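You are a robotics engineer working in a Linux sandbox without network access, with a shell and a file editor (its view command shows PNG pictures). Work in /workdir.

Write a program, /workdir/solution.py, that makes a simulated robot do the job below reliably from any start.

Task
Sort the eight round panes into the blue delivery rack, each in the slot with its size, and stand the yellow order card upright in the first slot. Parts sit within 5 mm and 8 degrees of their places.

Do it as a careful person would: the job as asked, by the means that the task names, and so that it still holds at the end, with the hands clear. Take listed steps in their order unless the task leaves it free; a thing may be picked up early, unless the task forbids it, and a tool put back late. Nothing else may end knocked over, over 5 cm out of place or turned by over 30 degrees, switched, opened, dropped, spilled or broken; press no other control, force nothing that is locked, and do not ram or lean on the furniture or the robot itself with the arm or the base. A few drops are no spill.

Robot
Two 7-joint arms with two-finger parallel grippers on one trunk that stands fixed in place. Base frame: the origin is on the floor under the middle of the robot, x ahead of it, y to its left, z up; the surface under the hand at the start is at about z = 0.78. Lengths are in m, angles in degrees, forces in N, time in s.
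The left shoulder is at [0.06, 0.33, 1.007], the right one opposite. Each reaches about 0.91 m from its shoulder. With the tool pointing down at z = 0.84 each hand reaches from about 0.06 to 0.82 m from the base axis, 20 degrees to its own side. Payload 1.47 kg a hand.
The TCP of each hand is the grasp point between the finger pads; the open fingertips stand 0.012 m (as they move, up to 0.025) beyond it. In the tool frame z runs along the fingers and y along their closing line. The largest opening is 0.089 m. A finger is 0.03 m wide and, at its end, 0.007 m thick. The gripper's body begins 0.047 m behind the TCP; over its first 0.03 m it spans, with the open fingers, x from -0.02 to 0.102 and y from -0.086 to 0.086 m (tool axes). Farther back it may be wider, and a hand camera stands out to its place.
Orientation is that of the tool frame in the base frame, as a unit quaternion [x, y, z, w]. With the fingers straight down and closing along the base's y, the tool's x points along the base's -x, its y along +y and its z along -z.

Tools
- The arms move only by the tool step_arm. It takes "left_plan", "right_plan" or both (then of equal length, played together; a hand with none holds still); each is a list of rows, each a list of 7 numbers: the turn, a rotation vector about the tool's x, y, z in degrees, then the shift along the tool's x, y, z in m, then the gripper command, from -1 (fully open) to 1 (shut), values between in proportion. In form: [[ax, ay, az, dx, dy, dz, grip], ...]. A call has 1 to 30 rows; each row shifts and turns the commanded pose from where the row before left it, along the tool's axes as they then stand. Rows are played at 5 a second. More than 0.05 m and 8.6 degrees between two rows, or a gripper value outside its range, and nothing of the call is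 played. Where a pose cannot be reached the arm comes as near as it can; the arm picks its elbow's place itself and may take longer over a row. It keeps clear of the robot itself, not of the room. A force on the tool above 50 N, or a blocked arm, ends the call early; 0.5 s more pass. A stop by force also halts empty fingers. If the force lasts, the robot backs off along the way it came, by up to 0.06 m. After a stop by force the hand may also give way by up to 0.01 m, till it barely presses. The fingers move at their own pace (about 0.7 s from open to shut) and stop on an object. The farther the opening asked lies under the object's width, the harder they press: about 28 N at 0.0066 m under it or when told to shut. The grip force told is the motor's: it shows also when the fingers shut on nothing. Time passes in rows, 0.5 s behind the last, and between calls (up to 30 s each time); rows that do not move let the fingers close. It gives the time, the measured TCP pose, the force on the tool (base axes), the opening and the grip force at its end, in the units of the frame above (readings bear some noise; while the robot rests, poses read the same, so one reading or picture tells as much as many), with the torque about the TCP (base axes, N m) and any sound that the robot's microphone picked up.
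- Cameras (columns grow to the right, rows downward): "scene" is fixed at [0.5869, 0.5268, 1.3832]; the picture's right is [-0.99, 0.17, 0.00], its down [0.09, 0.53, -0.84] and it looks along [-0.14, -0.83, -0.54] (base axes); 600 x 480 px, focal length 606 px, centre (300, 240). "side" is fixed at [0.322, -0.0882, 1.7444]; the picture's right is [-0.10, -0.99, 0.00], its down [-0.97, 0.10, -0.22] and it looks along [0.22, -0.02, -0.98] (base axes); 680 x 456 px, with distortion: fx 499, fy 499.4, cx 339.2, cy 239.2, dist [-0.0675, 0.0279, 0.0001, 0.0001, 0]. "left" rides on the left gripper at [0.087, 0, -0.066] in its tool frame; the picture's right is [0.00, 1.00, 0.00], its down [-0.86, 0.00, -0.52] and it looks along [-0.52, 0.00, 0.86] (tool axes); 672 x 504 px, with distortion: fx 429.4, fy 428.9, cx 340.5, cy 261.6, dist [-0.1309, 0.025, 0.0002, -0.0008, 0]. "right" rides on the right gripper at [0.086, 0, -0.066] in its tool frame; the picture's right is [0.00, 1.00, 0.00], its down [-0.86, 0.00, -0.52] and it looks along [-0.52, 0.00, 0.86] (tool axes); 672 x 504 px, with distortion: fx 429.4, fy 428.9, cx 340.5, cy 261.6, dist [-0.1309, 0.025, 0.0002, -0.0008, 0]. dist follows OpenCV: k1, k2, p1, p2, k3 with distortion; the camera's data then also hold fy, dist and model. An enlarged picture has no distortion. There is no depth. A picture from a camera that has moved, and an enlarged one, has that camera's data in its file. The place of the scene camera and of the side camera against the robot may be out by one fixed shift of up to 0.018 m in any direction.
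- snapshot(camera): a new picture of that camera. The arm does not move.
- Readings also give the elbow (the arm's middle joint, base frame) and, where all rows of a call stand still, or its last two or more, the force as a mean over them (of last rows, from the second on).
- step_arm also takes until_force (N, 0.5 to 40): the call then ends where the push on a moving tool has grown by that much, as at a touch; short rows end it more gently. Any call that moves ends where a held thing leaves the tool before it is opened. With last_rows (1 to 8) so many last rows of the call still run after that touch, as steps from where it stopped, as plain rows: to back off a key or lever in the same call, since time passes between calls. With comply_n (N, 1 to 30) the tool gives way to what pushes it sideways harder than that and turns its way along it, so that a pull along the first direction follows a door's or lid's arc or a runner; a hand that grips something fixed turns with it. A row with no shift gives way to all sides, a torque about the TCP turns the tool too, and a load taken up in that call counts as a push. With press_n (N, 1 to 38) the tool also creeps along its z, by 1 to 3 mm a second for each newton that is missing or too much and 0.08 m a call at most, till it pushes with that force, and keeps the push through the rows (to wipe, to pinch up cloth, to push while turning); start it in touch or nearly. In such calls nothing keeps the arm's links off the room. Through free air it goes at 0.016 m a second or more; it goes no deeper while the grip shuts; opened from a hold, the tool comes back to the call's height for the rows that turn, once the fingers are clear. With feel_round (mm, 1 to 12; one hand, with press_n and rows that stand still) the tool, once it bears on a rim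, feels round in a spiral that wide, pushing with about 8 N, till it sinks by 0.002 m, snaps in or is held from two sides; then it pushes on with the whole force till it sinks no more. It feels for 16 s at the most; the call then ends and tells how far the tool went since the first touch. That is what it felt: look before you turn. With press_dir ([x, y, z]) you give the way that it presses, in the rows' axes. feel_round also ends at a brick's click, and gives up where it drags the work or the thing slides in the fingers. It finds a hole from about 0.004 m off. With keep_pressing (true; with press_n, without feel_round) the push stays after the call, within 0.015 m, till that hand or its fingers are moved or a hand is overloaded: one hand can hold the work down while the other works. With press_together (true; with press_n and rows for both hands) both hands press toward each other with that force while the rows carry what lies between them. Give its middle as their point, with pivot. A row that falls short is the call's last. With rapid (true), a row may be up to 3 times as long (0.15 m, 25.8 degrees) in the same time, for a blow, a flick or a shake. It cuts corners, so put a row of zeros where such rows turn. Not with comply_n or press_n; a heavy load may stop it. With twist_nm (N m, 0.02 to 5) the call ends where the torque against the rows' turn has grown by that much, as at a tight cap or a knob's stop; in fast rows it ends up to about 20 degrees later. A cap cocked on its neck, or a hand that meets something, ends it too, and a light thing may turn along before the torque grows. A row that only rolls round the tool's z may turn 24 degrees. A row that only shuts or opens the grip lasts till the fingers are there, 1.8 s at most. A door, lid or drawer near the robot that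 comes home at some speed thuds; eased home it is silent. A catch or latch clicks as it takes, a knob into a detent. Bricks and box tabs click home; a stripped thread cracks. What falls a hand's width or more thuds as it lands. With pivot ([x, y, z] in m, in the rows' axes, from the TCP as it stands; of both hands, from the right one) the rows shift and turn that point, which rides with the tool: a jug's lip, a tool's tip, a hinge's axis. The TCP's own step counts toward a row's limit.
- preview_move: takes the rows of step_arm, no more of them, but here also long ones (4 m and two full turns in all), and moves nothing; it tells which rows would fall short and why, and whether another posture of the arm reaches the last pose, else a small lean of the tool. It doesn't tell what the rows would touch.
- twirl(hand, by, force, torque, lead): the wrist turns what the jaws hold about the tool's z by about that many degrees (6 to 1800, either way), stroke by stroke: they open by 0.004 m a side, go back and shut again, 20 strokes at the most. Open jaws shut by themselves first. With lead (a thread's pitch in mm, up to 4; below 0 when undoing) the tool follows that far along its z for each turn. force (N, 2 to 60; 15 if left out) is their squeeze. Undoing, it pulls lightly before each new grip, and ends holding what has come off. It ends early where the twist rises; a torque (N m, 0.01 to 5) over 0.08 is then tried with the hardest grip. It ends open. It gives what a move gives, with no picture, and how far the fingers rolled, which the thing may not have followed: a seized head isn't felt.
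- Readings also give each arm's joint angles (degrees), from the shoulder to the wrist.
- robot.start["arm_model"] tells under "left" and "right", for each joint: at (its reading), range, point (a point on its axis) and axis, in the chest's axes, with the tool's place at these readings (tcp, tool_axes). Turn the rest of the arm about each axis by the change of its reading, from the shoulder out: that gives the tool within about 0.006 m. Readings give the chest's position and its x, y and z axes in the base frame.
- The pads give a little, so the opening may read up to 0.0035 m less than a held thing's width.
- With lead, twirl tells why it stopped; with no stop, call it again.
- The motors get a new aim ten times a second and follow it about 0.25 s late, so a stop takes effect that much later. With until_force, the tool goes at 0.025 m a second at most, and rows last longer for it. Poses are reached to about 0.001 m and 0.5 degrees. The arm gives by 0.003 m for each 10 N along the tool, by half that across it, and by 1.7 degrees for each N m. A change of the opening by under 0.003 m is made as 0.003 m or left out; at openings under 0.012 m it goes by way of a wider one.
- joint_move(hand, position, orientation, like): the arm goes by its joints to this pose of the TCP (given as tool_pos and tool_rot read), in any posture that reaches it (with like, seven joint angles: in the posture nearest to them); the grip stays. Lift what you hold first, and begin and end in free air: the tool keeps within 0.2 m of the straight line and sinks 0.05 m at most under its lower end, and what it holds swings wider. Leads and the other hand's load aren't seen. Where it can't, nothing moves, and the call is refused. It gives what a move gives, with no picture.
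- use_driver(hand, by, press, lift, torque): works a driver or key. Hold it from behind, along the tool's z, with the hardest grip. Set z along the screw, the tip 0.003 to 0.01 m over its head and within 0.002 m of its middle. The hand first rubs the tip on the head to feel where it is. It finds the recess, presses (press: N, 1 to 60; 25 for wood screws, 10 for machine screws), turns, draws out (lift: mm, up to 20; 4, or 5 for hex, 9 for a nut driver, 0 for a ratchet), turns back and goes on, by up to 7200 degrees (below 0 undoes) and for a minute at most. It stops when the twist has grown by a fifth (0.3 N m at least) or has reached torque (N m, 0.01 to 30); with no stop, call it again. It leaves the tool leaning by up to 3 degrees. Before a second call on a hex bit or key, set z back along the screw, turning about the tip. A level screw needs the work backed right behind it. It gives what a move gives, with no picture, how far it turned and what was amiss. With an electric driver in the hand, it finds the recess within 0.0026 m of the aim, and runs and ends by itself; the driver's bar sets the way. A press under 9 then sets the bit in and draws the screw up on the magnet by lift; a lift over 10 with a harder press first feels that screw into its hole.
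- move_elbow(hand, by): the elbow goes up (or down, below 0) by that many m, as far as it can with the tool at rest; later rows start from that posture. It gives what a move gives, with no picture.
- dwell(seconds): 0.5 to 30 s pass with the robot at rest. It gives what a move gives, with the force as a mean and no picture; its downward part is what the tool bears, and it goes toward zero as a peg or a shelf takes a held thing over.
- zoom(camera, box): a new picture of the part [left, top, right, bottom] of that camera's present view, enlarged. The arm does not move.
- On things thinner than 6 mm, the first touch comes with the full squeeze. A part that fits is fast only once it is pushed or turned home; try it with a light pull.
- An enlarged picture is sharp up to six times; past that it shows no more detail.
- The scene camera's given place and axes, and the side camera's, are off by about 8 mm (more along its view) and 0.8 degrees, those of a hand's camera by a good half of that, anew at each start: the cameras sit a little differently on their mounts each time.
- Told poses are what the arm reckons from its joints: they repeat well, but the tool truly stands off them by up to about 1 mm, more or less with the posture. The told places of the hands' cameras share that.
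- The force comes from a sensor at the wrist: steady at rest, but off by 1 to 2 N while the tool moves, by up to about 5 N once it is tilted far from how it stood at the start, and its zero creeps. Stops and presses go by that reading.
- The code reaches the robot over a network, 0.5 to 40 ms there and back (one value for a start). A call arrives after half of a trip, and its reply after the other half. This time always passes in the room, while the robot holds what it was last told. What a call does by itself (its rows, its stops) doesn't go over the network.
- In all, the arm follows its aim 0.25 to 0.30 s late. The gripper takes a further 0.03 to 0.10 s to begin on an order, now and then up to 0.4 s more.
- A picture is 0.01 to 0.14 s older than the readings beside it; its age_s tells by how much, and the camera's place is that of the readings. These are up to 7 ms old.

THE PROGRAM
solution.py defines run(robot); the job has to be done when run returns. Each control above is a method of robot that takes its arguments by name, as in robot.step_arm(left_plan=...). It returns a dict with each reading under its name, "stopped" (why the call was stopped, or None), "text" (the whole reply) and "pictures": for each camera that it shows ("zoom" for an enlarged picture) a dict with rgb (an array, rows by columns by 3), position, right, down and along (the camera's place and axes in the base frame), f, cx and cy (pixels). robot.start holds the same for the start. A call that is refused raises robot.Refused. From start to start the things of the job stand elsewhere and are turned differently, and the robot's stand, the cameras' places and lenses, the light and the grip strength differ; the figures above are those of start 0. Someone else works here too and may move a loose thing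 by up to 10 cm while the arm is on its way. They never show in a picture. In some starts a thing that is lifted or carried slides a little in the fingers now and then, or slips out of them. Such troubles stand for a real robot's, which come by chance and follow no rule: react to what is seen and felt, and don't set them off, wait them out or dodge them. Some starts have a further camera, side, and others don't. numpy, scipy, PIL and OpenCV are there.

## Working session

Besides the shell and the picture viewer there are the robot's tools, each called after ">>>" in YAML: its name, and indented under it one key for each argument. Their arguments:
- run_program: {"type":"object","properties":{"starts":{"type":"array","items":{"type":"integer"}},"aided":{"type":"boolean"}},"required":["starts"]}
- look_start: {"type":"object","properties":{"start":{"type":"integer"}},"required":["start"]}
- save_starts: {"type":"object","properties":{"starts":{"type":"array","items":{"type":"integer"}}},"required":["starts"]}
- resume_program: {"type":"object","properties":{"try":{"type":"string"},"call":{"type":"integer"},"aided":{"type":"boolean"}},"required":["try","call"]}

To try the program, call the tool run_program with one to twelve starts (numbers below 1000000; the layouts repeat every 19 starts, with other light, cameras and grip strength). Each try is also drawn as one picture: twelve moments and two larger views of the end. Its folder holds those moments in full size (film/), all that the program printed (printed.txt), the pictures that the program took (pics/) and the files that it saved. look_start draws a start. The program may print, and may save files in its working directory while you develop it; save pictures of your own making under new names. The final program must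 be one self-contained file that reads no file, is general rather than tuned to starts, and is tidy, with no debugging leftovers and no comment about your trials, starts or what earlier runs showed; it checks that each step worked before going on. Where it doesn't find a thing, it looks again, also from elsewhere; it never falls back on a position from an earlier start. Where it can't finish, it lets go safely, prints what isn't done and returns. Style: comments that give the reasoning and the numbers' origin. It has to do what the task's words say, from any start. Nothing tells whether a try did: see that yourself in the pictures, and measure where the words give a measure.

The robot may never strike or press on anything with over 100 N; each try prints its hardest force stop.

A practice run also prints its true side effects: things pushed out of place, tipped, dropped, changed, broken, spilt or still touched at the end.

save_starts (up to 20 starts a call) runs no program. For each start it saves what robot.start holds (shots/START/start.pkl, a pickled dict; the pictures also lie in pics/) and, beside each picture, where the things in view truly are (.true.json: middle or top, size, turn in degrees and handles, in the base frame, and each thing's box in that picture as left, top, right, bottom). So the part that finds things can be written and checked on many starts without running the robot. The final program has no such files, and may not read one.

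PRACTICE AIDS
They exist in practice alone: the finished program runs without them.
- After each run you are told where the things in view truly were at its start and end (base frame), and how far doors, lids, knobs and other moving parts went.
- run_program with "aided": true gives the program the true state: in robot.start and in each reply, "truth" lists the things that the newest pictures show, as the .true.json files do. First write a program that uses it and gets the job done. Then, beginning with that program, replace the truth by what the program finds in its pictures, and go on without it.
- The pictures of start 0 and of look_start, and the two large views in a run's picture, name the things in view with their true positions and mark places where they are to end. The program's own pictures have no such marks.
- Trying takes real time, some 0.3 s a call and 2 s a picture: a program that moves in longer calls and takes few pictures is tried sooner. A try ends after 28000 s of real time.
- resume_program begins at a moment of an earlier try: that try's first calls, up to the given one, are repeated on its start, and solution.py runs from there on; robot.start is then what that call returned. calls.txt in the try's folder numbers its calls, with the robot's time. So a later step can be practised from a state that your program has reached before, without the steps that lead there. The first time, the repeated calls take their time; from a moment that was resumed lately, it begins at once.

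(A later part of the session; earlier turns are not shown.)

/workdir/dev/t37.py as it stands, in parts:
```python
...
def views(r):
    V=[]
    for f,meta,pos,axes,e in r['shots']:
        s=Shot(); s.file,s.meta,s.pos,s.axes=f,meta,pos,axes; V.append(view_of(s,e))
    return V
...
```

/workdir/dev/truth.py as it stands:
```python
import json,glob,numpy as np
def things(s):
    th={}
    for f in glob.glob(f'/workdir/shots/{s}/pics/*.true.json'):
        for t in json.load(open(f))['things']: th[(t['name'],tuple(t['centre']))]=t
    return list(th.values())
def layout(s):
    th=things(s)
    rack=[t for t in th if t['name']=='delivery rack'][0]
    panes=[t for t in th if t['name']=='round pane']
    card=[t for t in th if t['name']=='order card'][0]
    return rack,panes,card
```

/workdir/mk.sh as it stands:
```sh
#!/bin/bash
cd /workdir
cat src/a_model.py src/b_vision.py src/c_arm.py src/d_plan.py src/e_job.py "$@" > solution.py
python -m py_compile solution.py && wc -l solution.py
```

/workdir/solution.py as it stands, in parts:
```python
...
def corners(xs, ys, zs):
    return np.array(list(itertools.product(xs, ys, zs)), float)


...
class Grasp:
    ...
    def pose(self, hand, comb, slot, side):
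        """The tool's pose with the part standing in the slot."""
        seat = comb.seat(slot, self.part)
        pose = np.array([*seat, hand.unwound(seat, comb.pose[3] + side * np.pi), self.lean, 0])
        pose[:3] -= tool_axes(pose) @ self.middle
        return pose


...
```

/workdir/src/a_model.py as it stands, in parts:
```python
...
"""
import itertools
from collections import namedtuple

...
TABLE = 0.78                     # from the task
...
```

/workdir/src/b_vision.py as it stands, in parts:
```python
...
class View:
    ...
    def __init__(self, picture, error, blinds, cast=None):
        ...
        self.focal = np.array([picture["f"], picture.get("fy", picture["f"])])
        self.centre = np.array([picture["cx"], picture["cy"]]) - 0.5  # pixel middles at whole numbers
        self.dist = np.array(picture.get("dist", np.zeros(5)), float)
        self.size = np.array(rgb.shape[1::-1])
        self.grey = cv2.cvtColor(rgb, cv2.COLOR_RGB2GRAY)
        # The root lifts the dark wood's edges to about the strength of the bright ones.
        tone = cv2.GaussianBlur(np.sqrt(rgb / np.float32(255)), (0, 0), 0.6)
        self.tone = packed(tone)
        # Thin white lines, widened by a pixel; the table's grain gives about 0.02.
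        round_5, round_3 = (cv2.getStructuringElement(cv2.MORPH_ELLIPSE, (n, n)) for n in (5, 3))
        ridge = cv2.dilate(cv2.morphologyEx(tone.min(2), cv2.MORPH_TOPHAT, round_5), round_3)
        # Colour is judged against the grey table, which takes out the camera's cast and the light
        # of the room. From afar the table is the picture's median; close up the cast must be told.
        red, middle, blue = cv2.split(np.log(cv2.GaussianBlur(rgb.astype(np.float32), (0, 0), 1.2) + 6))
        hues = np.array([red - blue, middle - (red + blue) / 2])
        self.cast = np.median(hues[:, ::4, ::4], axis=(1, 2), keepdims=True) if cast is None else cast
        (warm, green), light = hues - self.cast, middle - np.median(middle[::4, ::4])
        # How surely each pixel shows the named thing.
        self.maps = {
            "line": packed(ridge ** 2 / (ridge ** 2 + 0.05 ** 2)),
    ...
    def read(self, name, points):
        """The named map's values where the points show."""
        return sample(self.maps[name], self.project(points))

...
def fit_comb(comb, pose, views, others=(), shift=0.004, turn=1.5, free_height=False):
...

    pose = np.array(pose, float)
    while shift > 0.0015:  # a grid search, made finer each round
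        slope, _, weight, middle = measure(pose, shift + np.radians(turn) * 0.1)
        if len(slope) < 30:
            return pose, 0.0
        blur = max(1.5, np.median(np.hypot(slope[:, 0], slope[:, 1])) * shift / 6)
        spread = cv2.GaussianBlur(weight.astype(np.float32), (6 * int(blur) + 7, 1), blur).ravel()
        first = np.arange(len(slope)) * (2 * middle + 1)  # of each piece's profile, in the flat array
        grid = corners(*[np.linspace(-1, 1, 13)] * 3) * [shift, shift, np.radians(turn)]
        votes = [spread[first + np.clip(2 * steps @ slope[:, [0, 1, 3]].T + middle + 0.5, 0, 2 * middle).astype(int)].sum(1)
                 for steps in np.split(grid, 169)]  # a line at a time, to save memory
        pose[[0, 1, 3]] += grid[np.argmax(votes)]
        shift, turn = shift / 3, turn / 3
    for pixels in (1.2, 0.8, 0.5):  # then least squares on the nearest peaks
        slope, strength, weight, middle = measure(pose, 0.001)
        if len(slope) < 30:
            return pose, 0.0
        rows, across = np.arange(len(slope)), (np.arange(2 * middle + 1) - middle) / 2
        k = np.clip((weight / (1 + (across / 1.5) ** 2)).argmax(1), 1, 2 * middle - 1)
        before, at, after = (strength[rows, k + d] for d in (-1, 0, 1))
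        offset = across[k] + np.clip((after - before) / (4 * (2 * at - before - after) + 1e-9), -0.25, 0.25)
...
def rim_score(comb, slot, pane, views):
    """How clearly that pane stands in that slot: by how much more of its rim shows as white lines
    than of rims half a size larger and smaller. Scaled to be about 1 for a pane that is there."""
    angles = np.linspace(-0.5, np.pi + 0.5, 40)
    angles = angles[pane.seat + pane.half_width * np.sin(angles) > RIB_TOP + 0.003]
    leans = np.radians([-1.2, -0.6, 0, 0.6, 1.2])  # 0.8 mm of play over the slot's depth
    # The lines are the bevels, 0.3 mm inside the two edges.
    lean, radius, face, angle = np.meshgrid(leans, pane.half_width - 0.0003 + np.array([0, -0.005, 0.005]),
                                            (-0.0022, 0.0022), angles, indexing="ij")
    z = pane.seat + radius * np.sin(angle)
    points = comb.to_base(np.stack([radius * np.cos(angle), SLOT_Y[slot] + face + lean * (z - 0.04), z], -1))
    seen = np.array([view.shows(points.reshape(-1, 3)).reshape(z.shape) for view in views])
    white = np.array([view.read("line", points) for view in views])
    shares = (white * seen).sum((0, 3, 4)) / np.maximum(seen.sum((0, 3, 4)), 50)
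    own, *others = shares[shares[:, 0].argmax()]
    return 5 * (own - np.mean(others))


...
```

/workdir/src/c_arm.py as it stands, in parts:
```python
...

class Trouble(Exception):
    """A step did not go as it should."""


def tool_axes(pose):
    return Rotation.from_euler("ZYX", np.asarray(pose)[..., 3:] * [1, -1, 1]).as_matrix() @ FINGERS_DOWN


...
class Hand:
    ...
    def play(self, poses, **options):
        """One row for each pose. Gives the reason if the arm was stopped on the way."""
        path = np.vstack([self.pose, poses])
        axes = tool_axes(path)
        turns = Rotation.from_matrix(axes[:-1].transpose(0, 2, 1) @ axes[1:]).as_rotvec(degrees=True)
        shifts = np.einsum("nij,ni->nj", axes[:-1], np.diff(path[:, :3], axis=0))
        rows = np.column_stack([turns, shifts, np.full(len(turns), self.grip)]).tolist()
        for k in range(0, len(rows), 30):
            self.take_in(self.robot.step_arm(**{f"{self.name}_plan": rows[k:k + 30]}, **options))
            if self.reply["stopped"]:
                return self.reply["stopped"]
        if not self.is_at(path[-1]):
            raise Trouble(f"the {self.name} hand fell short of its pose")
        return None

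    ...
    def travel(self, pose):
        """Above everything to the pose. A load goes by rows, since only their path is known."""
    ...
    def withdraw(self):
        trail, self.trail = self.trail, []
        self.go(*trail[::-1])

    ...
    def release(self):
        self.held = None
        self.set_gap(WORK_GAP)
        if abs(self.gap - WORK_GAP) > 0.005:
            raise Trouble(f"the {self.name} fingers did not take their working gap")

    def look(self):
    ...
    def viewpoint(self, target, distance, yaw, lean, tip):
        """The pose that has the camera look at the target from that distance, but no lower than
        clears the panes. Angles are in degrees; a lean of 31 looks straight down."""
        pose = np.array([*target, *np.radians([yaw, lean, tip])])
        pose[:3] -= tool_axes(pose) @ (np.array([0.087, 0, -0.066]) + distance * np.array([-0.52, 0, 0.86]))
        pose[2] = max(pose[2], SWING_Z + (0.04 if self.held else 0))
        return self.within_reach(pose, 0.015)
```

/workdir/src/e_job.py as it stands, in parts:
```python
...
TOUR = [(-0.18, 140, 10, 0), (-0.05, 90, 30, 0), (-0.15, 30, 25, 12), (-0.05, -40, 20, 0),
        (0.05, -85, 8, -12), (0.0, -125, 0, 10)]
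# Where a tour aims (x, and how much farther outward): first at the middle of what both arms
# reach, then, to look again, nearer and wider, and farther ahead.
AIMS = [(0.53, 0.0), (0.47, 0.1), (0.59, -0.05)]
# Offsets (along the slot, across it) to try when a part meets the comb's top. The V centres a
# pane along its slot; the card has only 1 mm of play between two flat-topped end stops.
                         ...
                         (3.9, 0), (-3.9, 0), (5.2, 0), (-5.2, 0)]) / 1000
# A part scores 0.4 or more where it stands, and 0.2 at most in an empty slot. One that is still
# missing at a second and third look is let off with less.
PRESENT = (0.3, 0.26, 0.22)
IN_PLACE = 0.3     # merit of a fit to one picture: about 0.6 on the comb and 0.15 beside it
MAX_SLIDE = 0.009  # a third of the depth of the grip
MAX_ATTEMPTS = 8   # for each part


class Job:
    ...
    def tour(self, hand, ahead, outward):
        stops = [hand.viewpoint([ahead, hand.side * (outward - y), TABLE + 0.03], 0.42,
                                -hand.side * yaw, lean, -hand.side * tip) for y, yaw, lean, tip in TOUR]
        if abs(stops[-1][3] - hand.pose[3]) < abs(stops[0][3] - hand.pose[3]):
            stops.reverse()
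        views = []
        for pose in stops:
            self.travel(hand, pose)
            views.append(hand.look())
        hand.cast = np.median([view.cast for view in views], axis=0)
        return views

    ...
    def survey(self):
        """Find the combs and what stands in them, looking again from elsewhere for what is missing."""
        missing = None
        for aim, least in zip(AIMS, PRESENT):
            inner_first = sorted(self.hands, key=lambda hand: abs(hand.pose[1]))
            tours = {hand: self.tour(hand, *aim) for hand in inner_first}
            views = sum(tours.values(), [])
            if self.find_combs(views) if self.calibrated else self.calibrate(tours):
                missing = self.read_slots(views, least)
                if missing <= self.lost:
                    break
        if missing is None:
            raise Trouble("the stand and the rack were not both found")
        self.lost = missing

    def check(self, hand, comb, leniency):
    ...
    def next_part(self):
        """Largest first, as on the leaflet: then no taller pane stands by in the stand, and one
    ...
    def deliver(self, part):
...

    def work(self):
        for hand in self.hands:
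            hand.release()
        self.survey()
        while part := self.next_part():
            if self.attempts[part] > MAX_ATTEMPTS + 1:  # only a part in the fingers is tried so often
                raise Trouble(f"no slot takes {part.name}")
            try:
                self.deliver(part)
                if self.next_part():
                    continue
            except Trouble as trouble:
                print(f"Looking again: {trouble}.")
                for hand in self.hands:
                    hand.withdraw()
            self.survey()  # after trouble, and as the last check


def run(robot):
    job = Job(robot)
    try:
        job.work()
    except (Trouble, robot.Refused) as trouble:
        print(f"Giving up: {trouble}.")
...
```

View /workdir/start0/pics/000_scene.png

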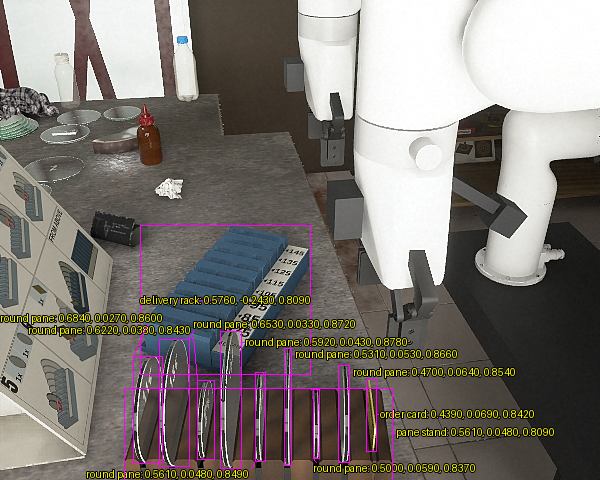

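```bash
cd /workdir; cat dev/logger.py; echo ------; cat dev/aided.py; echo -----; cat dev/t34.py; echo -----; cat dev/replay.py; echo ----; cat summ.py; ls runs
```

```text
import pickle, time, traceback
np.set_printoptions(precision=2, suppress=True, linewidth=200)
class Logged:
    def __init__(s, robot):
        s.r, s.start, s.Refused, s.log, s.truth, s.n = robot, robot.start, robot.Refused, [], {}, 0
        s.see(robot.start); s.wall = {}; s.t0 = time.time()
    def see(s, r):
        if r.get("truth"):
            s.now = r["truth"]
            for t in r["truth"]:
                s.truth[t["name"], max(t.get("size", [0]))] = t
    def __getattr__(s, name):
        def call(**k):
            t = time.time()
            try: r = getattr(s.r, name)(**k)
            except s.Refused as e:
                print("  REFUSED", s.n, name, str(e)[:150]); raise
            s.n += 1; s.see(r)
            s.wall[name] = s.wall.get(name, 0) + time.time() - t
            if r.get("stopped") and "as much as was asked" not in r["stopped"]: print("  STOP", s.n, r["stopped"])
            for a in r:
                if "sound" in a or "hear" in a: print("  SOUND", s.n, a, r[a])
            s.log.append((s.n, name, k, {a: b for a, b in r.items() if a != "pictures"},
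                          {c: {a: b for a, b in p.items() if a != "rgb"} for c, p in r.get("pictures", {}).items()}))
            return r
        return call
    def save(s):
        0 and print("WALL", {k: round(v) for k, v in s.wall.items()}, round(time.time() - s.t0), "cpu", round(time.process_time()))
        pickle.dump(s.log, open("log.pkl", "wb"))
------

class Watched(Job):
    "the unaided job, with its beliefs compared to the truth"
    def true_pose(s, comb):
        t = [t for k, t in s.robot.truth.items() if k[0] == ("delivery rack" if comb.is_rack else "pane stand")]
        if not t: return comb.pose
        t = t[0]; a = np.radians(t["yaw"]); d = 0.014 * comb.is_rack
        return np.array([t["centre"][0] - d * np.cos(a), t["centre"][1] - d * np.sin(a), t["foot_top_z"][0], a])
    def off(s, comb):
        t = s.true_pose(comb); d = comb.pose - t; d[:3] = turn_z(t[3]).T @ d[:3] * 1000; d[3] = np.degrees(wrap(d[3]))
        return d[[0, 1, 3]]
    def read_slots(s, views, least):
        SCORES.clear(); r = super().read_slots(views, least)
        own = [SCORES.pop((c, k, p)) for c in s.combs for k, p in enumerate(c.holds) if p]
        print("S", s.robot.n, "%.1f" % max(abs(s.off(c)[:2]).max() for c in s.combs), *["".join(str(p.slot) if p else "-" for p in c.holds) for c in s.combs], "%.2f %.2f" % (min(own), max(SCORES.values())))
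        return r
    def check(s, hand, comb, leniency):
        try:
            super().check(hand, comb, leniency)
        finally:
            if MERITS[-1] < 0.35 * leniency or abs(s.off(comb)[1]) > 3: print("   check", s.robot.n, comb.name, round(MERITS[-1], 2), s.off(comb))
    def insert(s, hand, way, seated, slide=0.0):
        n = s.robot.n; part = hand.held.part
        super().insert(hand, way, seated, slide)
        h = (hand.pose[2] - seated[2]) * 1000
        if s.robot.n - n > 2 or abs(h) > 12: print("   insert", n, part.name, "calls", s.robot.n - n, "height %.1f" % h)
    def deliver(s, part):
        k = (part.slot, s.attempts[part])
        if k in NUDGE:
            c = s.combs[NUDGE[k][0]]; d = NUDGE[k][1]
            c.pose = np.append(c.to_base([d[0], d[1], 0]), c.pose[3] + np.radians(d[2])); print("NUDGE", k, c.name, d)
        super().deliver(part)
        if EXTRA and part.slot in EXTRA: s.survey()
SCORES, MERITS, EXTRA = {}, [], ()
NUDGE = {}
_part_score, _try_pose, _run, _init = part_score, try_pose, run, Job.__init__
def part_score(c, k, p, views):
    SCORES[c, k, p] = _part_score(c, k, p, views); return SCORES[c, k, p]
def try_pose(*a):
    r = _try_pose(*a); MERITS.append(r[1]); return r
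def init(s, robot): _init(s, robot); s.robot = robot
Job.__init__ = init; Job = Watched
def run(robot):
    robot = Logged(robot)
    try:
        _run(robot)
    except Exception:
        print(traceback.format_exc()[-600:])
    robot.save()
-----
import resource,sys,glob,json,time
mem('bare')
exec(''.join(open(f'/workdir/src/{n}.py').read() for n in ('a_model','b_vision','c_arm','d_plan','e_job')))
import pickle
mem('imports')
class R: pass
r=R(); r.start=pickle.load(open('/workdir/shots/0/start.pkl','rb')); j=Job(r); tours={}
for hand in j.hands:
    tours[hand]=[]
    for f in sorted(glob.glob(f'/workdir/runs/{sys.argv[1]}/pics/*_{hand.name}.png'))[1:7]:
        meta=json.load(open(f[:-3]+'json')); eye,ax=told_pose(meta); M=np.array([[0,-.8552,-.5183],[1,0,0],[0,-.5183,.8552]])
        axes=ax@Rotation.from_matrix(M).as_matrix().T; pos=eye-axes@[0.087,0,-.066]
        blinds=[placed(solid(points*[1.2,1.1,1]+[0,0,0.002]),pos,axes) for points in (JAW_POINTS,KNUCKLE_POINTS)]
        tours[hand].append(View({**meta,'rgb':cv2.imread(f)[:,:,::-1].copy()},np.zeros(6),blinds))
mem('views')
for name in ('mount_error','guess_comb','find_comb'):
    def wrapit(f,name):
        def g(*a,**k):
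            x=f(*a,**k); mem(name); return x
        return g
    globals()[name]=wrapit(globals()[name],name)
print(j.calibrate(tours)); V=sum(tours.values(),[]); print(j.read_slots(V,.3)); mem('slots')
print([[p.slot if p else None for p in c.holds] for c in j.combs],j.stand.pose,j.rack.pose); j.plan(PARTS[8]); mem('plan')
-----
import sys,pickle,time,glob,json,os; sys.path.insert(0,'/workdir/dev')
from truth import *
exec(''.join(open(f'/workdir/src/{n}.py').read() for n in ('a_model','b_vision','c_arm','d_plan')))
np.set_printoptions(precision=2,suppress=True,linewidth=220)
ORDER=(0,4,1,6,3,8,2,7,5)
def true_combs(s):
    rack,panes,card=layout(s%19)
    r=Comb('rack'); a=np.radians(rack['yaw']); r.pose=np.array([rack['centre'][0]-.014*np.cos(a),rack['centre'][1]-.014*np.sin(a),.78,a])
    st=Comb('stand'); c=[p for p in panes if p['size'][0]==0.095][0]; st.pose=np.array([*c['centre'][:2],.78,np.radians(c['yaw'])])
    st.holds=[PARTS[k] for k in ORDER]
    return st,r
class Shot: pass
def shots(d):
    "hand-camera snapshots of a run: n, hand, picture(), pose, axes, gap, truth"
    L=pickle.load(open(d+'/log.pkl','rb')); files=[f for f in sorted(glob.glob(d+'/pics/*.png'),key=lambda f:int(os.path.basename(f).split('_')[0])) if '/000_' not in f]
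    out=[];last=None;k=0
    for n,name,args,r,p in L:
        if 'left_tool_pos' in r: last=r
        for cam,meta in p.items():
            f=files[k];k+=1; assert f.endswith(cam+'.png'),(f,cam)
            if cam not in('left','right'): continue
            s=Shot(); s.n,s.hand,s.file,s.meta,s.truth=n,cam,f,meta,r.get('truth')
            s.gap=last[cam+'_finger_gap']
            eye,ax=told_pose(meta); M=np.array([[0,-.8552,-.5183],[1,0,0],[0,-.5183,.8552]])
            s.axes=ax@Rotation.from_matrix(M).as_matrix().T; s.pos=eye-s.axes@[0.087 if cam=='left' else .086,0,-.066]
            s.told=np.array(last[cam+'_tool_pos']); out.append(s)
    return out
def view_of(s,error=np.zeros(6),extra=(),cast=None):
    blinds=[placed(solid(points*[1.2,1.1,1]+[0,0,0.002]),s.pos,s.axes) for points in (JAW_POINTS,KNUCKLE_POINTS)]
    return View({**s.meta,'rgb':cv2.imread(s.file)[:,:,::-1]},error,blinds+list(extra),cast)
def errors(d):
    f=d+'/err.pkl'
    if not os.path.exists(f):
        S=shots(d)[:12]; e={}; cs=true_combs(int(d.split('start')[1]))
        for h in ('left','right'):
            V=[view_of(s) for s in S if s.hand==h]; e[h]=mount_error(V); e[h+'0']=e[h].copy()
            V=[view_of(s,e[h]) for s in S if s.hand==h]
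            high=np.mean([fit_comb(c,c.pose,V,free_height=True)[0][2] for c in cs])-TABLE
            e[h][:3]+=high*np.array([0,-.52,.86])
        pickle.dump(e,open(f,'wb'))
    return pickle.load(open(f,'rb'))
RUNS=[d for d in sorted(glob.glob(os.environ.get("RUNS","/workdir/runs/00[78]_start*")))]
def num(d): return int(d.split('start')[1])
def held_truth(s):
    "the part in the fingers by the truth: (part, middle in the tool's axes, tilt)"
    if s.gap>0.008 or not s.truth: return None
    for t in s.truth:
        if t['name'] in('round pane','order card') and np.linalg.norm(t['centre']-s.pos)<0.12:
            m=s.axes.T@(t['centre']-s.pos)
            if abs(m[1])<0.004:
                return PARTS[0 if t['name']=='order card' else int(round((t['size'][0]-.065)/.01))],m,t['tilt']
----
import pickle, json, glob, sys, numpy as np
for s in sorted(int(x.split('/')[1]) for x in glob.glob('shots/*')):
    d=pickle.load(open(f'shots/{s}/start.pkl','rb'))
    th={}
    for f in glob.glob(f'shots/{s}/pics/*.true.json'):
        for t in json.load(open(f))['things']:
            th[(t['name'],tuple(t['centre']))]=t
    print('==',s,list(d['pictures']),'L',d['left_tool_pos'],d['left_tool_rot'],'R',d['right_tool_pos'],d['right_tool_rot'],'chest',d['chest position'])
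    for t in th.values():
        if t['name']!='round pane': print('   ',{k:v for k,v in t.items() if k!='box'}.values())
    print('   ',[t['size'][0] for t in th.values() if t['name']=='round pane'])
002_start0
003_start0
004_start0
005_start0
006_start0
007_start1
007_start2
007_start3
007_start6
007_start7
007_start8
008_start10
008_start11
008_start12
008_start13
008_start15
008_start16
008_start17
008_start4
008_start5
008_start6
008_start7
008_start9
009_start11
009_start13
009_start14
009_start15
009_start18
009_start3
009_start6
009_start7
010_start0
010_start14
010_start16
010_start2
010_start5
010_start9
011_start19
011_start20
011_start21
011_start22
011_start23
011_start24
011_start25
011_start26
011_start27
011_start28
011_start29
011_start30
013_start1
013_start10
013_start12
013_start17
013_start4
013_start8
```

```bash
cd /workdir; cp -r src v/src_before_ctx; python - <<'E'
import re
def sub(f,a,b):
    s=open(f).read(); assert s.count(a)==1,(f,a,s.count(a)); open(f,'w').write(s.replace(a,b))
sub('src/b_vision.py','''        # Thin white lines, widened by a pixel; the table's grain gives about 0.02.
        round_5, round_3 = (cv2.getStructuringElement(cv2.MORPH_ELLIPSE, (n, n)) for n in (5, 3))
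        ridge = cv2.dilate(cv2.morphologyEx(tone.min(2), cv2.MORPH_TOPHAT, round_5), round_3)
''','''        # Thin white lines, widened by two pixels for the error of the pose. The table's grain
        # gives about 0.02, a rim 0.1 and more.
        disc = cv2.getStructuringElement(cv2.MORPH_ELLIPSE, (5, 5))
        ridge = cv2.dilate(cv2.morphologyEx(tone.min(2), cv2.MORPH_TOPHAT, disc), disc)
''')
sub('src/b_vision.py','Scaled to be about 1 for a pane that is there."""','Scaled to match the card\'s score."""')
sub('src/c_arm.py','''class Trouble(Exception):
    """A step did not go as it should."""
''','''class Trouble(Exception):
    """A step did not go as it should."""


class FellShort(Trouble):
    """The arm came only near its pose."""
''')
sub('src/c_arm.py','raise Trouble(f"the {self.name} hand fell short','raise FellShort(f"the {self.name} hand fell short')
sub('src/a_model.py','import itertools\n','import contextlib\nimport itertools\n')
sub('src/e_job.py','''# Where a tour aims (x, and how much farther outward): first at the middle of what both arms
# reach, then, to look again, nearer and wider, and farther ahead.
AIMS = [(0.53, 0.0), (0.47, 0.1), (0.59, -0.05)]
''','''MIDDLE = (0.53, 0.0)  # of what both arms reach: where to look while the combs are not yet found
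# Where a tour aims (ahead, outward): first at the middle of the work, then, to look again, nearer
# and wider, and farther ahead.
AIMS = [(0.0, 0.0), (-0.06, 0.1), (0.06, -0.05)]
''')
sub('src/e_job.py','''# A part scores 0.4 or more where it stands, and 0.2 at most in an empty slot. One that is still
# missing at a second and third look is let off with less.
PRESENT = (0.3, 0.26, 0.22)
''','''# A part scores about 0.55 where it stands, and up to 0.2 in an empty slot beside it. One that is
# still missing at a second and third look is let off with less.
PRESENT = (0.3, 0.27, 0.24)
''')
sub('src/e_job.py','''MAX_ATTEMPTS = 8   # for each part
''','''MAX_ATTEMPTS = 10  # for each part; a move counts one, a move that ends in trouble two
MAX_SURVEYS = 16   # an untroubled job takes two
''')
sub('src/e_job.py','''        stops = [hand.viewpoint([ahead, hand.side * (outward - y), TABLE + 0.03], 0.42,
                                -hand.side * yaw, lean, -hand.side * tip) for y, yaw, lean, tip in TOUR]
''','''        middle = np.mean([comb.pose[:2] for comb in self.combs], axis=0) if self.calibrated else MIDDLE
        outward = max(outward + hand.side * middle[1], -0.05)  # an arm doesn't reach far across
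        stops = [hand.viewpoint([middle[0] + ahead, hand.side * (outward - y), TABLE + 0.03], 0.42,
                                -hand.side * yaw, lean, -hand.side * tip) for y, yaw, lean, tip in TOUR]
''')
sub('src/e_job.py','''            self.travel(hand, pose)
            views.append(hand.look())
''','''            with contextlib.suppress(FellShort):  # a picture from nearly there serves as well
                self.travel(hand, pose)
            views.append(hand.look())
''')
sub('src/e_job.py','''        """Find the combs and what stands in them, looking again from elsewhere for what is missing."""
''','''        """Find the combs and what stands in them, looking again from elsewhere for what is missing.
        False if the combs are not to be found."""
''')
sub('src/e_job.py','''        if missing is None:
            raise Trouble("the stand and the rack were not both found")
        self.lost = missing
''','''        if missing is not None:
            self.lost = missing
        return missing is not None
''')
s=open('src/e_job.py').read()
a=s.index('    def work(self):'); b=s.index('def run(robot):')
s=s[:a]+'''    def work(self):
        """A survey comes first, after each trouble, and last, as the check that nothing is left to do."""
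        for hand in self.hands:
            hand.release()
        for _ in range(MAX_SURVEYS):
            part = None
            try:
                if not self.survey():
                    return print("Giving up: the stand and the rack were not both found.")
                if not self.next_part():
                    return
                while part := self.next_part():
                    self.deliver(part)
            except Trouble as trouble:
                print(f"Looking again: {trouble}.")
                if part:
                    self.attempts[part] += 1
                for hand in self.hands:
                    hand.withdraw()
        print("Giving up: the troubles don't end.")


'''+s[b:]
open('src/e_job.py','w').write(s)
E
./mk.sh; python -m pyflakes solution.py 2>&1 | head; awk 'length>120{print FILENAME": "FNR": "length}' solution.py; python dev/t34.py 011_start20 | tail -5
```

```text
1119 solution.py
python3.13: No module named pyflakes
solution.py: 363: 124
True
set()
slots peak 262 now 212 cpu 16.4
[[0, 4, 1, 6, 3, 8, 2, 7, 5], [None, None, None, None, None, None, None, None, None]] [0.50232823 0.13767833 0.78       4.55590988] [ 0.52374083 -0.11413238  0.78        1.9201459 ]
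plan peak 262 now 213 cpu 16.7
```

```bash
cd /workdir; python - <<'E'
def sub(f,a,b):
    s=open(f).read(); assert s.count(a)==1,(f,a,s.count(a)); open(f,'w').write(s.replace(a,b))
sub('src/b_vision.py','''        first = np.arange(len(slope)) * (2 * middle + 1)  # of each piece's profile, in the flat array
        grid = corners(*[np.linspace(-1, 1, 13)] * 3) * [shift, shift, np.radians(turn)]
        votes = [spread[first + np.clip(2 * steps @ slope[:, [0, 1, 3]].T + middle + 0.5, 0, 2 * middle).astype(int)].sum(1)
                 for steps in np.split(grid, 169)]  # a line at a time, to save memory
''','''        first = np.arange(len(slope)) * (2 * middle + 1)  # of each piece's profile, in the flat array
        grid, votes = corners(*[np.linspace(-1, 1, 13)] * 3) * [shift, shift, np.radians(turn)], []
        for steps in np.split(grid, 169):  # a line at a time, to save memory
            index = np.clip(2 * steps @ slope[:, [0, 1, 3]].T + middle + 0.5, 0, 2 * middle).astype(int)
            votes.append(spread[first + index].sum(1))
''')
E
./mk.sh; awk 'length>120{print FILENAME": "FNR": "length}' solution.py; python dev/t34.py 011_start20 | tail -3; grep -n "truth\|open(\|pickle" solution.py
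```

```text
1120 solution.py
slots peak 234 now 185 cpu 16.5
[[0, 4, 1, 6, 3, 8, 2, 7, 5], [None, None, None, None, None, None, None, None, None]] [0.50232823 0.13767833 0.78       4.55590988] [ 0.52374083 -0.11413238  0.78        1.9201459 ]
plan peak 234 now 185 cpu 16.7
```

>>> run_program:
  starts: [31,32,33,34,35,36,37,38,39,40]

```text
start 31: the program ran to its end; ended at 431 s after 243 calls; force stops 0; side effects: none; picture: runs/014_start31/film.png
truly, at the start (base frame, m): delivery rack middle [0.571, -0.055, 0.809], turned -160.0 degrees; round pane middle [0.425, 0.234, 0.854], turned -90.0 degrees; round pane middle [0.456, 0.234, 0.837], turned -90.0 degrees; round pane middle [0.487, 0.234, 0.866], turned -90.0 degrees; round pane middle [0.518, 0.234, 0.849], turned -90.0 degrees; round pane middle [0.549, 0.233, 0.878], turned -90.0 degrees; round pane middle [0.58, 0.233, 0.843], turned -90.0 degrees; round pane middle [0.611, 0.233, 0.872], turned -90.0 degrees; round pane middle [0.642, 0.233, 0.86], turned -90.0 degrees; order card middle [0.394, 0.234, 0.842], turned -90.0 degrees; pane stand middle [0.518, 0.234, 0.809], turned -90.0 degrees
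truly, at the end (base frame, m): delivery rack middle [0.571, -0.055, 0.809], turned -160.0 degrees; round pane middle [0.584, -0.05, 0.855], turned -160.0 degrees; round pane middle [0.552, 0.037, 0.837], turned -161.0 degrees; round pane middle [0.605, -0.108, 0.866], turned -160.0 degrees; round pane middle [0.573, -0.021, 0.849], turned -160.0 degrees; round pane middle [0.627, -0.167, 0.878], turned -160.0 degrees; round pane middle [0.563, 0.008, 0.843], turned -160.0 degrees; round pane middle [0.616, -0.138, 0.872], turned -160.0 degrees; round pane middle [0.595, -0.08, 0.86], turned -160.0 degrees; order card middle [0.541, 0.066, 0.842], turned -161.0 degrees
The eight panes and the order card stand in their slots.

start 32: the program ran to its end; ended at 435 s after 239 calls; force stops 0; side effects: none; picture: runs/014_start32/film.png
truly, at the start (base frame, m): delivery rack middle [0.571, -0.038, 0.809], turned -2.0 degrees; round pane middle [0.516, 0.256, 0.854], turned -102.0 degrees; round pane middle [0.546, 0.25, 0.837], turned -102.0 degrees; round pane middle [0.577, 0.244, 0.866], turned -102.0 degrees; round pane middle [0.607, 0.237, 0.849], turned -102.0 degrees; round pane middle [0.637, 0.231, 0.878], turned -102.0 degrees; round pane middle [0.668, 0.225, 0.843], turned -102.0 degrees; round pane middle [0.698, 0.219, 0.872], turned -102.0 degrees; round pane middle [0.728, 0.213, 0.86], turned -102.0 degrees; order card middle [0.485, 0.262, 0.842], turned -102.0 degrees; pane stand middle [0.607, 0.237, 0.809], turned -102.0 degrees
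truly, at the end (base frame, m): delivery rack middle [0.571, -0.038, 0.809], turned -2.0 degrees; round pane middle [0.558, -0.038, 0.854], turned -2.0 degrees; round pane middle [0.554, -0.131, 0.837], turned -2.0 degrees; round pane middle [0.56, 0.024, 0.866], turned -2.0 degrees; round pane middle [0.556, -0.069, 0.849], turned -2.0 degrees; round pane middle [0.563, 0.086, 0.878], turned -2.0 degrees; round pane middle [0.555, -0.1, 0.843], turned -2.0 degrees; round pane middle [0.561, 0.055, 0.872], turned -2.0 degrees; round pane middle [0.559, -0.006, 0.86], turned -2.0 degrees; order card middle [0.553, -0.161, 0.842], turned -2.0 degrees
The eight panes and the order card stand in their slots.

start 33: the program ran to its end; ended at 483 s after 265 calls; force stops 0; side effects: none; picture: runs/014_start33/film.png
truly, at the start (base frame, m): delivery rack middle [0.63, -0.055, 0.809], turned 39.0 degrees; round pane middle [0.527, 0.201, 0.854], turned -81.0 degrees; round pane middle [0.557, 0.206, 0.837], turned -81.0 degrees; round pane middle [0.588, 0.211, 0.866], turned -81.0 degrees; round pane middle [0.619, 0.216, 0.849], turned -81.0 degrees; round pane middle [0.649, 0.221, 0.878], turned -81.0 degrees; round pane middle [0.68, 0.225, 0.843], turned -81.0 degrees; round pane middle [0.71, 0.23, 0.872], turned -81.0 degrees; round pane middle [0.741, 0.235, 0.86], turned -81.0 degrees; order card middle [0.496, 0.196, 0.842], turned -81.0 degrees; pane stand middle [0.619, 0.216, 0.809], turned -81.0 degrees
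truly, at the end (base frame, m): delivery rack middle [0.63, -0.055, 0.809], turned 39.0 degrees; round pane middle [0.62, -0.065, 0.854], turned 39.0 degrees; round pane middle [0.678, -0.137, 0.837], turned -141.0 degrees; round pane middle [0.581, -0.016, 0.866], turned 39.0 degrees; round pane middle [0.639, -0.089, 0.849], turned 39.0 degrees; round pane middle [0.542, 0.032, 0.878], turned 39.0 degrees; round pane middle [0.658, -0.113, 0.843], turned -141.0 degrees; round pane middle [0.56, 0.009, 0.872], turned 39.0 degrees; round pane middle [0.6, -0.04, 0.86], turned 39.0 degrees; order card middle [0.697, -0.161, 0.842], turned 39.0 degrees
The eight panes and the order card stand in their slots.

start 34: the program ran to its end; ended at 442 s after 241 calls; force stops 0; side effects: none; picture: runs/014_start34/film.png
truly, at the start (base frame, m): delivery rack middle [0.432, -0.177, 0.809], turned 33.0 degrees; round pane middle [0.344, 0.167, 0.854], turned -104.0 degrees; round pane middle [0.374, 0.159, 0.837], turned -104.0 degrees; round pane middle [0.404, 0.152, 0.866], turned -104.0 degrees; round pane middle [0.434, 0.144, 0.849], turned -104.0 degrees; round pane middle [0.464, 0.137, 0.878], turned -104.0 degrees; round pane middle [0.494, 0.129, 0.843], turned -104.0 degrees; round pane middle [0.524, 0.121, 0.872], turned -104.0 degrees; round pane middle [0.555, 0.114, 0.86], turned -104.0 degrees; order card middle [0.314, 0.175, 0.842], turned -104.0 degrees; pane stand middle [0.434, 0.144, 0.809], turned -104.0 degrees; leaflet middle [0.726, -0.074, 0.913], turned -92.0 degrees
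truly, at the end (base frame, m): delivery rack middle [0.432, -0.177, 0.809], turned 33.0 degrees; round pane middle [0.421, -0.184, 0.854], turned 33.0 degrees; round pane middle [0.471, -0.263, 0.837], turned 33.0 degrees; round pane middle [0.387, -0.133, 0.866], turned 33.0 degrees; round pane middle [0.438, -0.211, 0.849], turned 33.0 degrees; round pane middle [0.353, -0.08, 0.878], turned 33.0 degrees; round pane middle [0.455, -0.237, 0.843], turned 33.0 degrees; round pane middle [0.37, -0.107, 0.872], turned 33.0 degrees; round pane middle [0.404, -0.159, 0.86], turned 33.0 degrees; order card middle [0.488, -0.289, 0.842], turned 33.0 degrees
The eight panes and the order card stand in their slots.

start 35: the program ran to its end; ended at 448 s after 253 calls; force stops 0; side effects: none; picture: runs/014_start35/film.png
truly, at the start (base frame, m): delivery rack middle [0.547, -0.237, 0.809], turned -76.0 degrees; round pane middle [0.471, 0.05, 0.854], turned -71.0 degrees; round pane middle [0.501, 0.06, 0.837], turned -71.0 degrees; round pane middle [0.53, 0.07, 0.866], turned -71.0 degrees; round pane middle [0.559, 0.081, 0.849], turned -71.0 degrees; round pane middle [0.588, 0.091, 0.878], turned -71.0 degrees; round pane middle [0.618, 0.101, 0.843], turned -71.0 degrees; round pane middle [0.647, 0.111, 0.872], turned -71.0 degrees; round pane middle [0.676, 0.122, 0.86], turned -71.0 degrees; order card middle [0.442, 0.04, 0.842], turned -71.0 degrees; pane stand middle [0.559, 0.081, 0.809], turned -71.0 degrees
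truly, at the end (base frame, m): delivery rack middle [0.547, -0.237, 0.809], turned -76.0 degrees; round pane middle [0.544, -0.223, 0.854], turned -75.0 degrees; round pane middle [0.454, -0.246, 0.837], turned -75.0 degrees; round pane middle [0.604, -0.208, 0.866], turned -76.0 degrees; round pane middle [0.514, -0.231, 0.849], turned -75.0 degrees; round pane middle [0.664, -0.192, 0.878], turned -76.0 degrees; round pane middle [0.484, -0.239, 0.843], turned -75.0 degrees; round pane middle [0.634, -0.2, 0.872], turned -76.0 degrees; round pane middle [0.574, -0.216, 0.86], turned -75.0 degrees; order card middle [0.423, -0.254, 0.842], turned -75.0 degrees
The 85 mm pane slid 28 mm in the fingers: taking a new grip.
The eight panes and the order card stand in their slots.

start 36: the program ran to its end; ended at 441 s after 247 calls; force stops 0; side effects: none; picture: runs/014_start36/film.png
truly, at the start (base frame, m): delivery rack middle [0.514, -0.194, 0.809], turned -78.0 degrees; round pane middle [0.441, 0.025, 0.854], turned -68.0 degrees; round pane middle [0.469, 0.036, 0.837], turned -68.0 degrees; round pane middle [0.498, 0.048, 0.866], turned -68.0 degrees; round pane middle [0.527, 0.06, 0.849], turned -68.0 degrees; round pane middle [0.556, 0.071, 0.878], turned -68.0 degrees; round pane middle [0.584, 0.083, 0.843], turned -68.0 degrees; round pane middle [0.613, 0.095, 0.872], turned -68.0 degrees; round pane middle [0.642, 0.106, 0.86], turned -68.0 degrees; order card middle [0.412, 0.013, 0.842], turned -68.0 degrees; pane stand middle [0.527, 0.06, 0.809], turned -68.0 degrees
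truly, at the end (base frame, m): delivery rack middle [0.514, -0.194, 0.809], turned -78.0 degrees; round pane middle [0.512, -0.18, 0.854], turned -78.0 degrees; round pane middle [0.421, -0.199, 0.837], turned -78.0 degrees; round pane middle [0.573, -0.167, 0.866], turned -78.0 degrees; round pane middle [0.482, -0.186, 0.849], turned -78.0 degrees; round pane middle [0.632, -0.154, 0.878], turned -78.0 degrees; round pane middle [0.45, -0.193, 0.843], turned -78.0 degrees; round pane middle [0.602, -0.16, 0.872], turned -78.0 degrees; round pane middle [0.542, -0.173, 0.86], turned -78.0 degrees; order card middle [0.39, -0.206, 0.842], turned -78.0 degrees
The eight panes and the order card stand in their slots.

start 37: the program ran to its end; ended at 536 s after 289 calls; force stops 0; side effects: none; picture: runs/014_start37/film.png
truly, at the start (base frame, m): delivery rack middle [0.513, -0.245, 0.809], turned 134.0 degrees; round pane middle [0.439, 0.079, 0.854], turned -108.0 degrees; round pane middle [0.468, 0.07, 0.837], turned -108.0 degrees; round pane middle [0.498, 0.06, 0.866], turned -108.0 degrees; round pane middle [0.527, 0.05, 0.849], turned -108.0 degrees; round pane middle [0.557, 0.041, 0.878], turned -108.0 degrees; round pane middle [0.586, 0.031, 0.843], turned -108.0 degrees; round pane middle [0.615, 0.021, 0.872], turned -108.0 degrees; round pane middle [0.645, 0.012, 0.86], turned -108.0 degrees; order card middle [0.409, 0.089, 0.842], turned -108.0 degrees; pane stand middle [0.527, 0.05, 0.809], turned -108.0 degrees
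truly, at the end (base frame, m): delivery rack middle [0.513, -0.245, 0.809], turned 134.0 degrees; round pane middle [0.522, -0.255, 0.854], turned 134.0 degrees; round pane middle [0.59, -0.19, 0.837], turned 134.0 degrees; round pane middle [0.477, -0.298, 0.866], turned 134.0 degrees; round pane middle [0.544, -0.234, 0.849], turned 134.0 degrees; round pane middle [0.432, -0.341, 0.878], turned 134.0 degrees; round pane middle [0.567, -0.212, 0.843], turned 134.0 degrees; round pane middle [0.455, -0.32, 0.872], turned 134.0 degrees; round pane middle [0.5, -0.276, 0.86], turned 134.0 degrees; order card middle [0.612, -0.169, 0.842], turned 134.0 degrees
The 85 mm pane slid 15 mm in the fingers: taking a new grip.
Looking again: the order card slipped out of the fingers.
The eight panes and the order card stand in their slots.

start 38: the program ran to its end; ended at 464 s after 243 calls; force stops 0; side effects: none; picture: runs/014_start38/film.png
truly, at the start (base frame, m): delivery rack middle [0.576, -0.243, 0.809], turned 150.0 degrees; round pane middle [0.47, 0.064, 0.854], turned -100.0 degrees; round pane middle [0.5, 0.059, 0.837], turned -100.0 degrees; round pane middle [0.531, 0.053, 0.866], turned -100.0 degrees; round pane middle [0.561, 0.048, 0.849], turned -100.0 degrees; round pane middle [0.592, 0.043, 0.878], turned -100.0 degrees; round pane middle [0.622, 0.038, 0.843], turned -100.0 degrees; round pane middle [0.653, 0.033, 0.872], turned -100.0 degrees; round pane middle [0.684, 0.027, 0.86], turned -100.0 degrees; order card middle [0.439, 0.069, 0.842], turned -100.0 degrees; pane stand middle [0.561, 0.048, 0.809], turned -100.0 degrees
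truly, at the end (base frame, m): delivery rack middle [0.576, -0.243, 0.809], turned 150.0 degrees; round pane middle [0.588, -0.25, 0.854], turned 150.0 degrees; round pane middle [0.635, -0.169, 0.837], turned 150.0 degrees; round pane middle [0.558, -0.304, 0.866], turned 150.0 degrees; round pane middle [0.604, -0.223, 0.849], turned 150.0 degrees; round pane middle [0.527, -0.358, 0.878], turned 150.0 degrees; round pane middle [0.62, -0.196, 0.843], turned 150.0 degrees; round pane middle [0.542, -0.331, 0.872], turned 150.0 degrees; round pane middle [0.573, -0.277, 0.86], turned 150.0 degrees; order card middle [0.649, -0.142, 0.842], turned 150.0 degrees
The eight panes and the order card stand in their slots.

start 39: the program ran to its end; ended at 459 s after 245 calls; force stops 0; side effects: none; picture: runs/014_start39/film.png
truly, at the start (base frame, m): delivery rack middle [0.519, -0.102, 0.809], turned 110.0 degrees; round pane middle [0.409, 0.152, 0.854], turned -99.0 degrees; round pane middle [0.44, 0.147, 0.837], turned -99.0 degrees; round pane middle [0.47, 0.142, 0.866], turned -99.0 degrees; round pane middle [0.501, 0.137, 0.849], turned -99.0 degrees; round pane middle [0.532, 0.132, 0.878], turned -99.0 degrees; round pane middle [0.562, 0.127, 0.843], turned -99.0 degrees; round pane middle [0.593, 0.122, 0.872], turned -99.0 degrees; round pane middle [0.624, 0.117, 0.86], turned -99.0 degrees; order card middle [0.379, 0.156, 0.842], turned -99.0 degrees; pane stand middle [0.501, 0.137, 0.809], turned -99.0 degrees
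truly, at the end (base frame, m): delivery rack middle [0.519, -0.102, 0.809], turned 110.0 degrees; round pane middle [0.524, -0.115, 0.854], turned 110.0 degrees; round pane middle [0.611, -0.084, 0.837], turned 111.0 degrees; round pane middle [0.465, -0.137, 0.866], turned 110.0 degrees; round pane middle [0.553, -0.105, 0.849], turned 110.0 degrees; round pane middle [0.407, -0.158, 0.878], turned 110.0 degrees; round pane middle [0.581, -0.094, 0.843], turned 110.0 degrees; round pane middle [0.436, -0.148, 0.872], turned 110.0 degrees; round pane middle [0.495, -0.126, 0.86], turned 110.0 degrees; order card middle [0.641, -0.074, 0.842], turned 110.0 degrees
The eight panes and the order card stand in their slots.

start 40: the program ran to its end; ended at 457 s after 239 calls; force stops 0; side effects: none; picture: runs/014_start40/film.png
truly, at the start (base frame, m): delivery rack middle [0.526, -0.091, 0.809], turned 83.0 degrees; round pane middle [0.409, 0.211, 0.854], turned -91.0 degrees; round pane middle [0.44, 0.21, 0.837], turned -91.0 degrees; round pane middle [0.471, 0.209, 0.866], turned -91.0 degrees; round pane middle [0.502, 0.208, 0.849], turned -91.0 degrees; round pane middle [0.533, 0.208, 0.878], turned -91.0 degrees; round pane middle [0.564, 0.207, 0.843], turned -91.0 degrees; round pane middle [0.595, 0.206, 0.872], turned -91.0 degrees; round pane middle [0.626, 0.205, 0.86], turned -91.0 degrees; order card middle [0.378, 0.212, 0.842], turned -91.0 degrees; pane stand middle [0.502, 0.208, 0.809], turned -91.0 degrees
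truly, at the end (base frame, m): delivery rack middle [0.526, -0.091, 0.809], turned 83.0 degrees; round pane middle [0.525, -0.104, 0.854], turned 83.0 degrees; round pane middle [0.616, -0.115, 0.837], turned 83.0 degrees; round pane middle [0.463, -0.097, 0.866], turned 83.0 degrees; round pane middle [0.554, -0.108, 0.849], turned 83.0 degrees; round pane middle [0.401, -0.09, 0.878], turned 83.0 degrees; round pane middle [0.586, -0.112, 0.843], turned 83.0 degrees; round pane middle [0.432, -0.094, 0.872], turned 83.0 degrees; round pane middle [0.493, -0.101, 0.86], turned 83.0 degrees; order card middle [0.647, -0.119, 0.842], turned 84.0 degrees
The eight panes and the order card stand in their slots.
```

```bash
cd /workdir; ls runs/014_start33; cat runs/014_start33/printed.txt; head -5 runs/014_start33/calls.txt; ls runs/014_start33/film | head -30; cat dev/t33.py
```

```text
calls.txt
film
film.png
pics
printed.txt
solution.py
The eight panes and the order card stand in their slots.
1 1.4 s step_arm
2 2.7 s step_arm
3 6.0 s joint_move
4 7.3 s joint_move
5 7.3 s snapshot
00_0s.png
01_25s.png
02_59s.png
03_84s.png
04_107s.png
05_142s.png
06_172s.png
07_218s.png
08_275s.png
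09_341s.png
10_400s.png
11_483s.png
# planner on scrambled arrangements, no robot
from replay import *
import replay
exec(open('/workdir/src/e_job.py').read(),replay.__dict__)
class R: pass
rng=np.random.default_rng(int(sys.argv[1]))
for lay in range(int(sys.argv[1]),19,2):
    r=R(); r.start=pickle.load(open(f'/workdir/shots/{lay}/start.pkl','rb'))
    for trial in range(3):
        j=replay.Job(r); st,rk=true_combs(lay); j.stand.pose,j.rack.pose=st.pose,rk.pose
        if trial==0: j.stand.holds=list(st.holds)
        elif trial==1: j.stand.holds=[PARTS[int(c)] if c!='-' else None for c in '04163-27-']; j.rack.holds[7:]=[PARTS[5],PARTS[8]]
        else:
            j.stand.holds[0]=PARTS[0]
            for p,k in zip(PARTS[1:],rng.permutation(16)): j.combs[k//8].holds[1+k%8]=p
        show=lambda:' '.join(''.join(str(p.slot) if p else '-' for p in c.holds) for c in j.combs)
        a=show(); n=[0]; t0=time.time()
        def pick(hand,grasp,way): way.comb.holds[way.slot]=None; j.p=grasp.part; n[0]+=1
        def put(hand,way): assert not way.comb.holds[way.slot]; way.comb.holds[way.slot]=j.p
        j.pick,j.put=pick,put; replay.print=lambda *a:None
        while part:=j.next_part(): j.deliver(part)
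        print(lay,a,'->',show(),n[0],'moves %.0fs'%(time.time()-t0),'' if show().endswith('012345678') else 'FAIL',flush=True)
```

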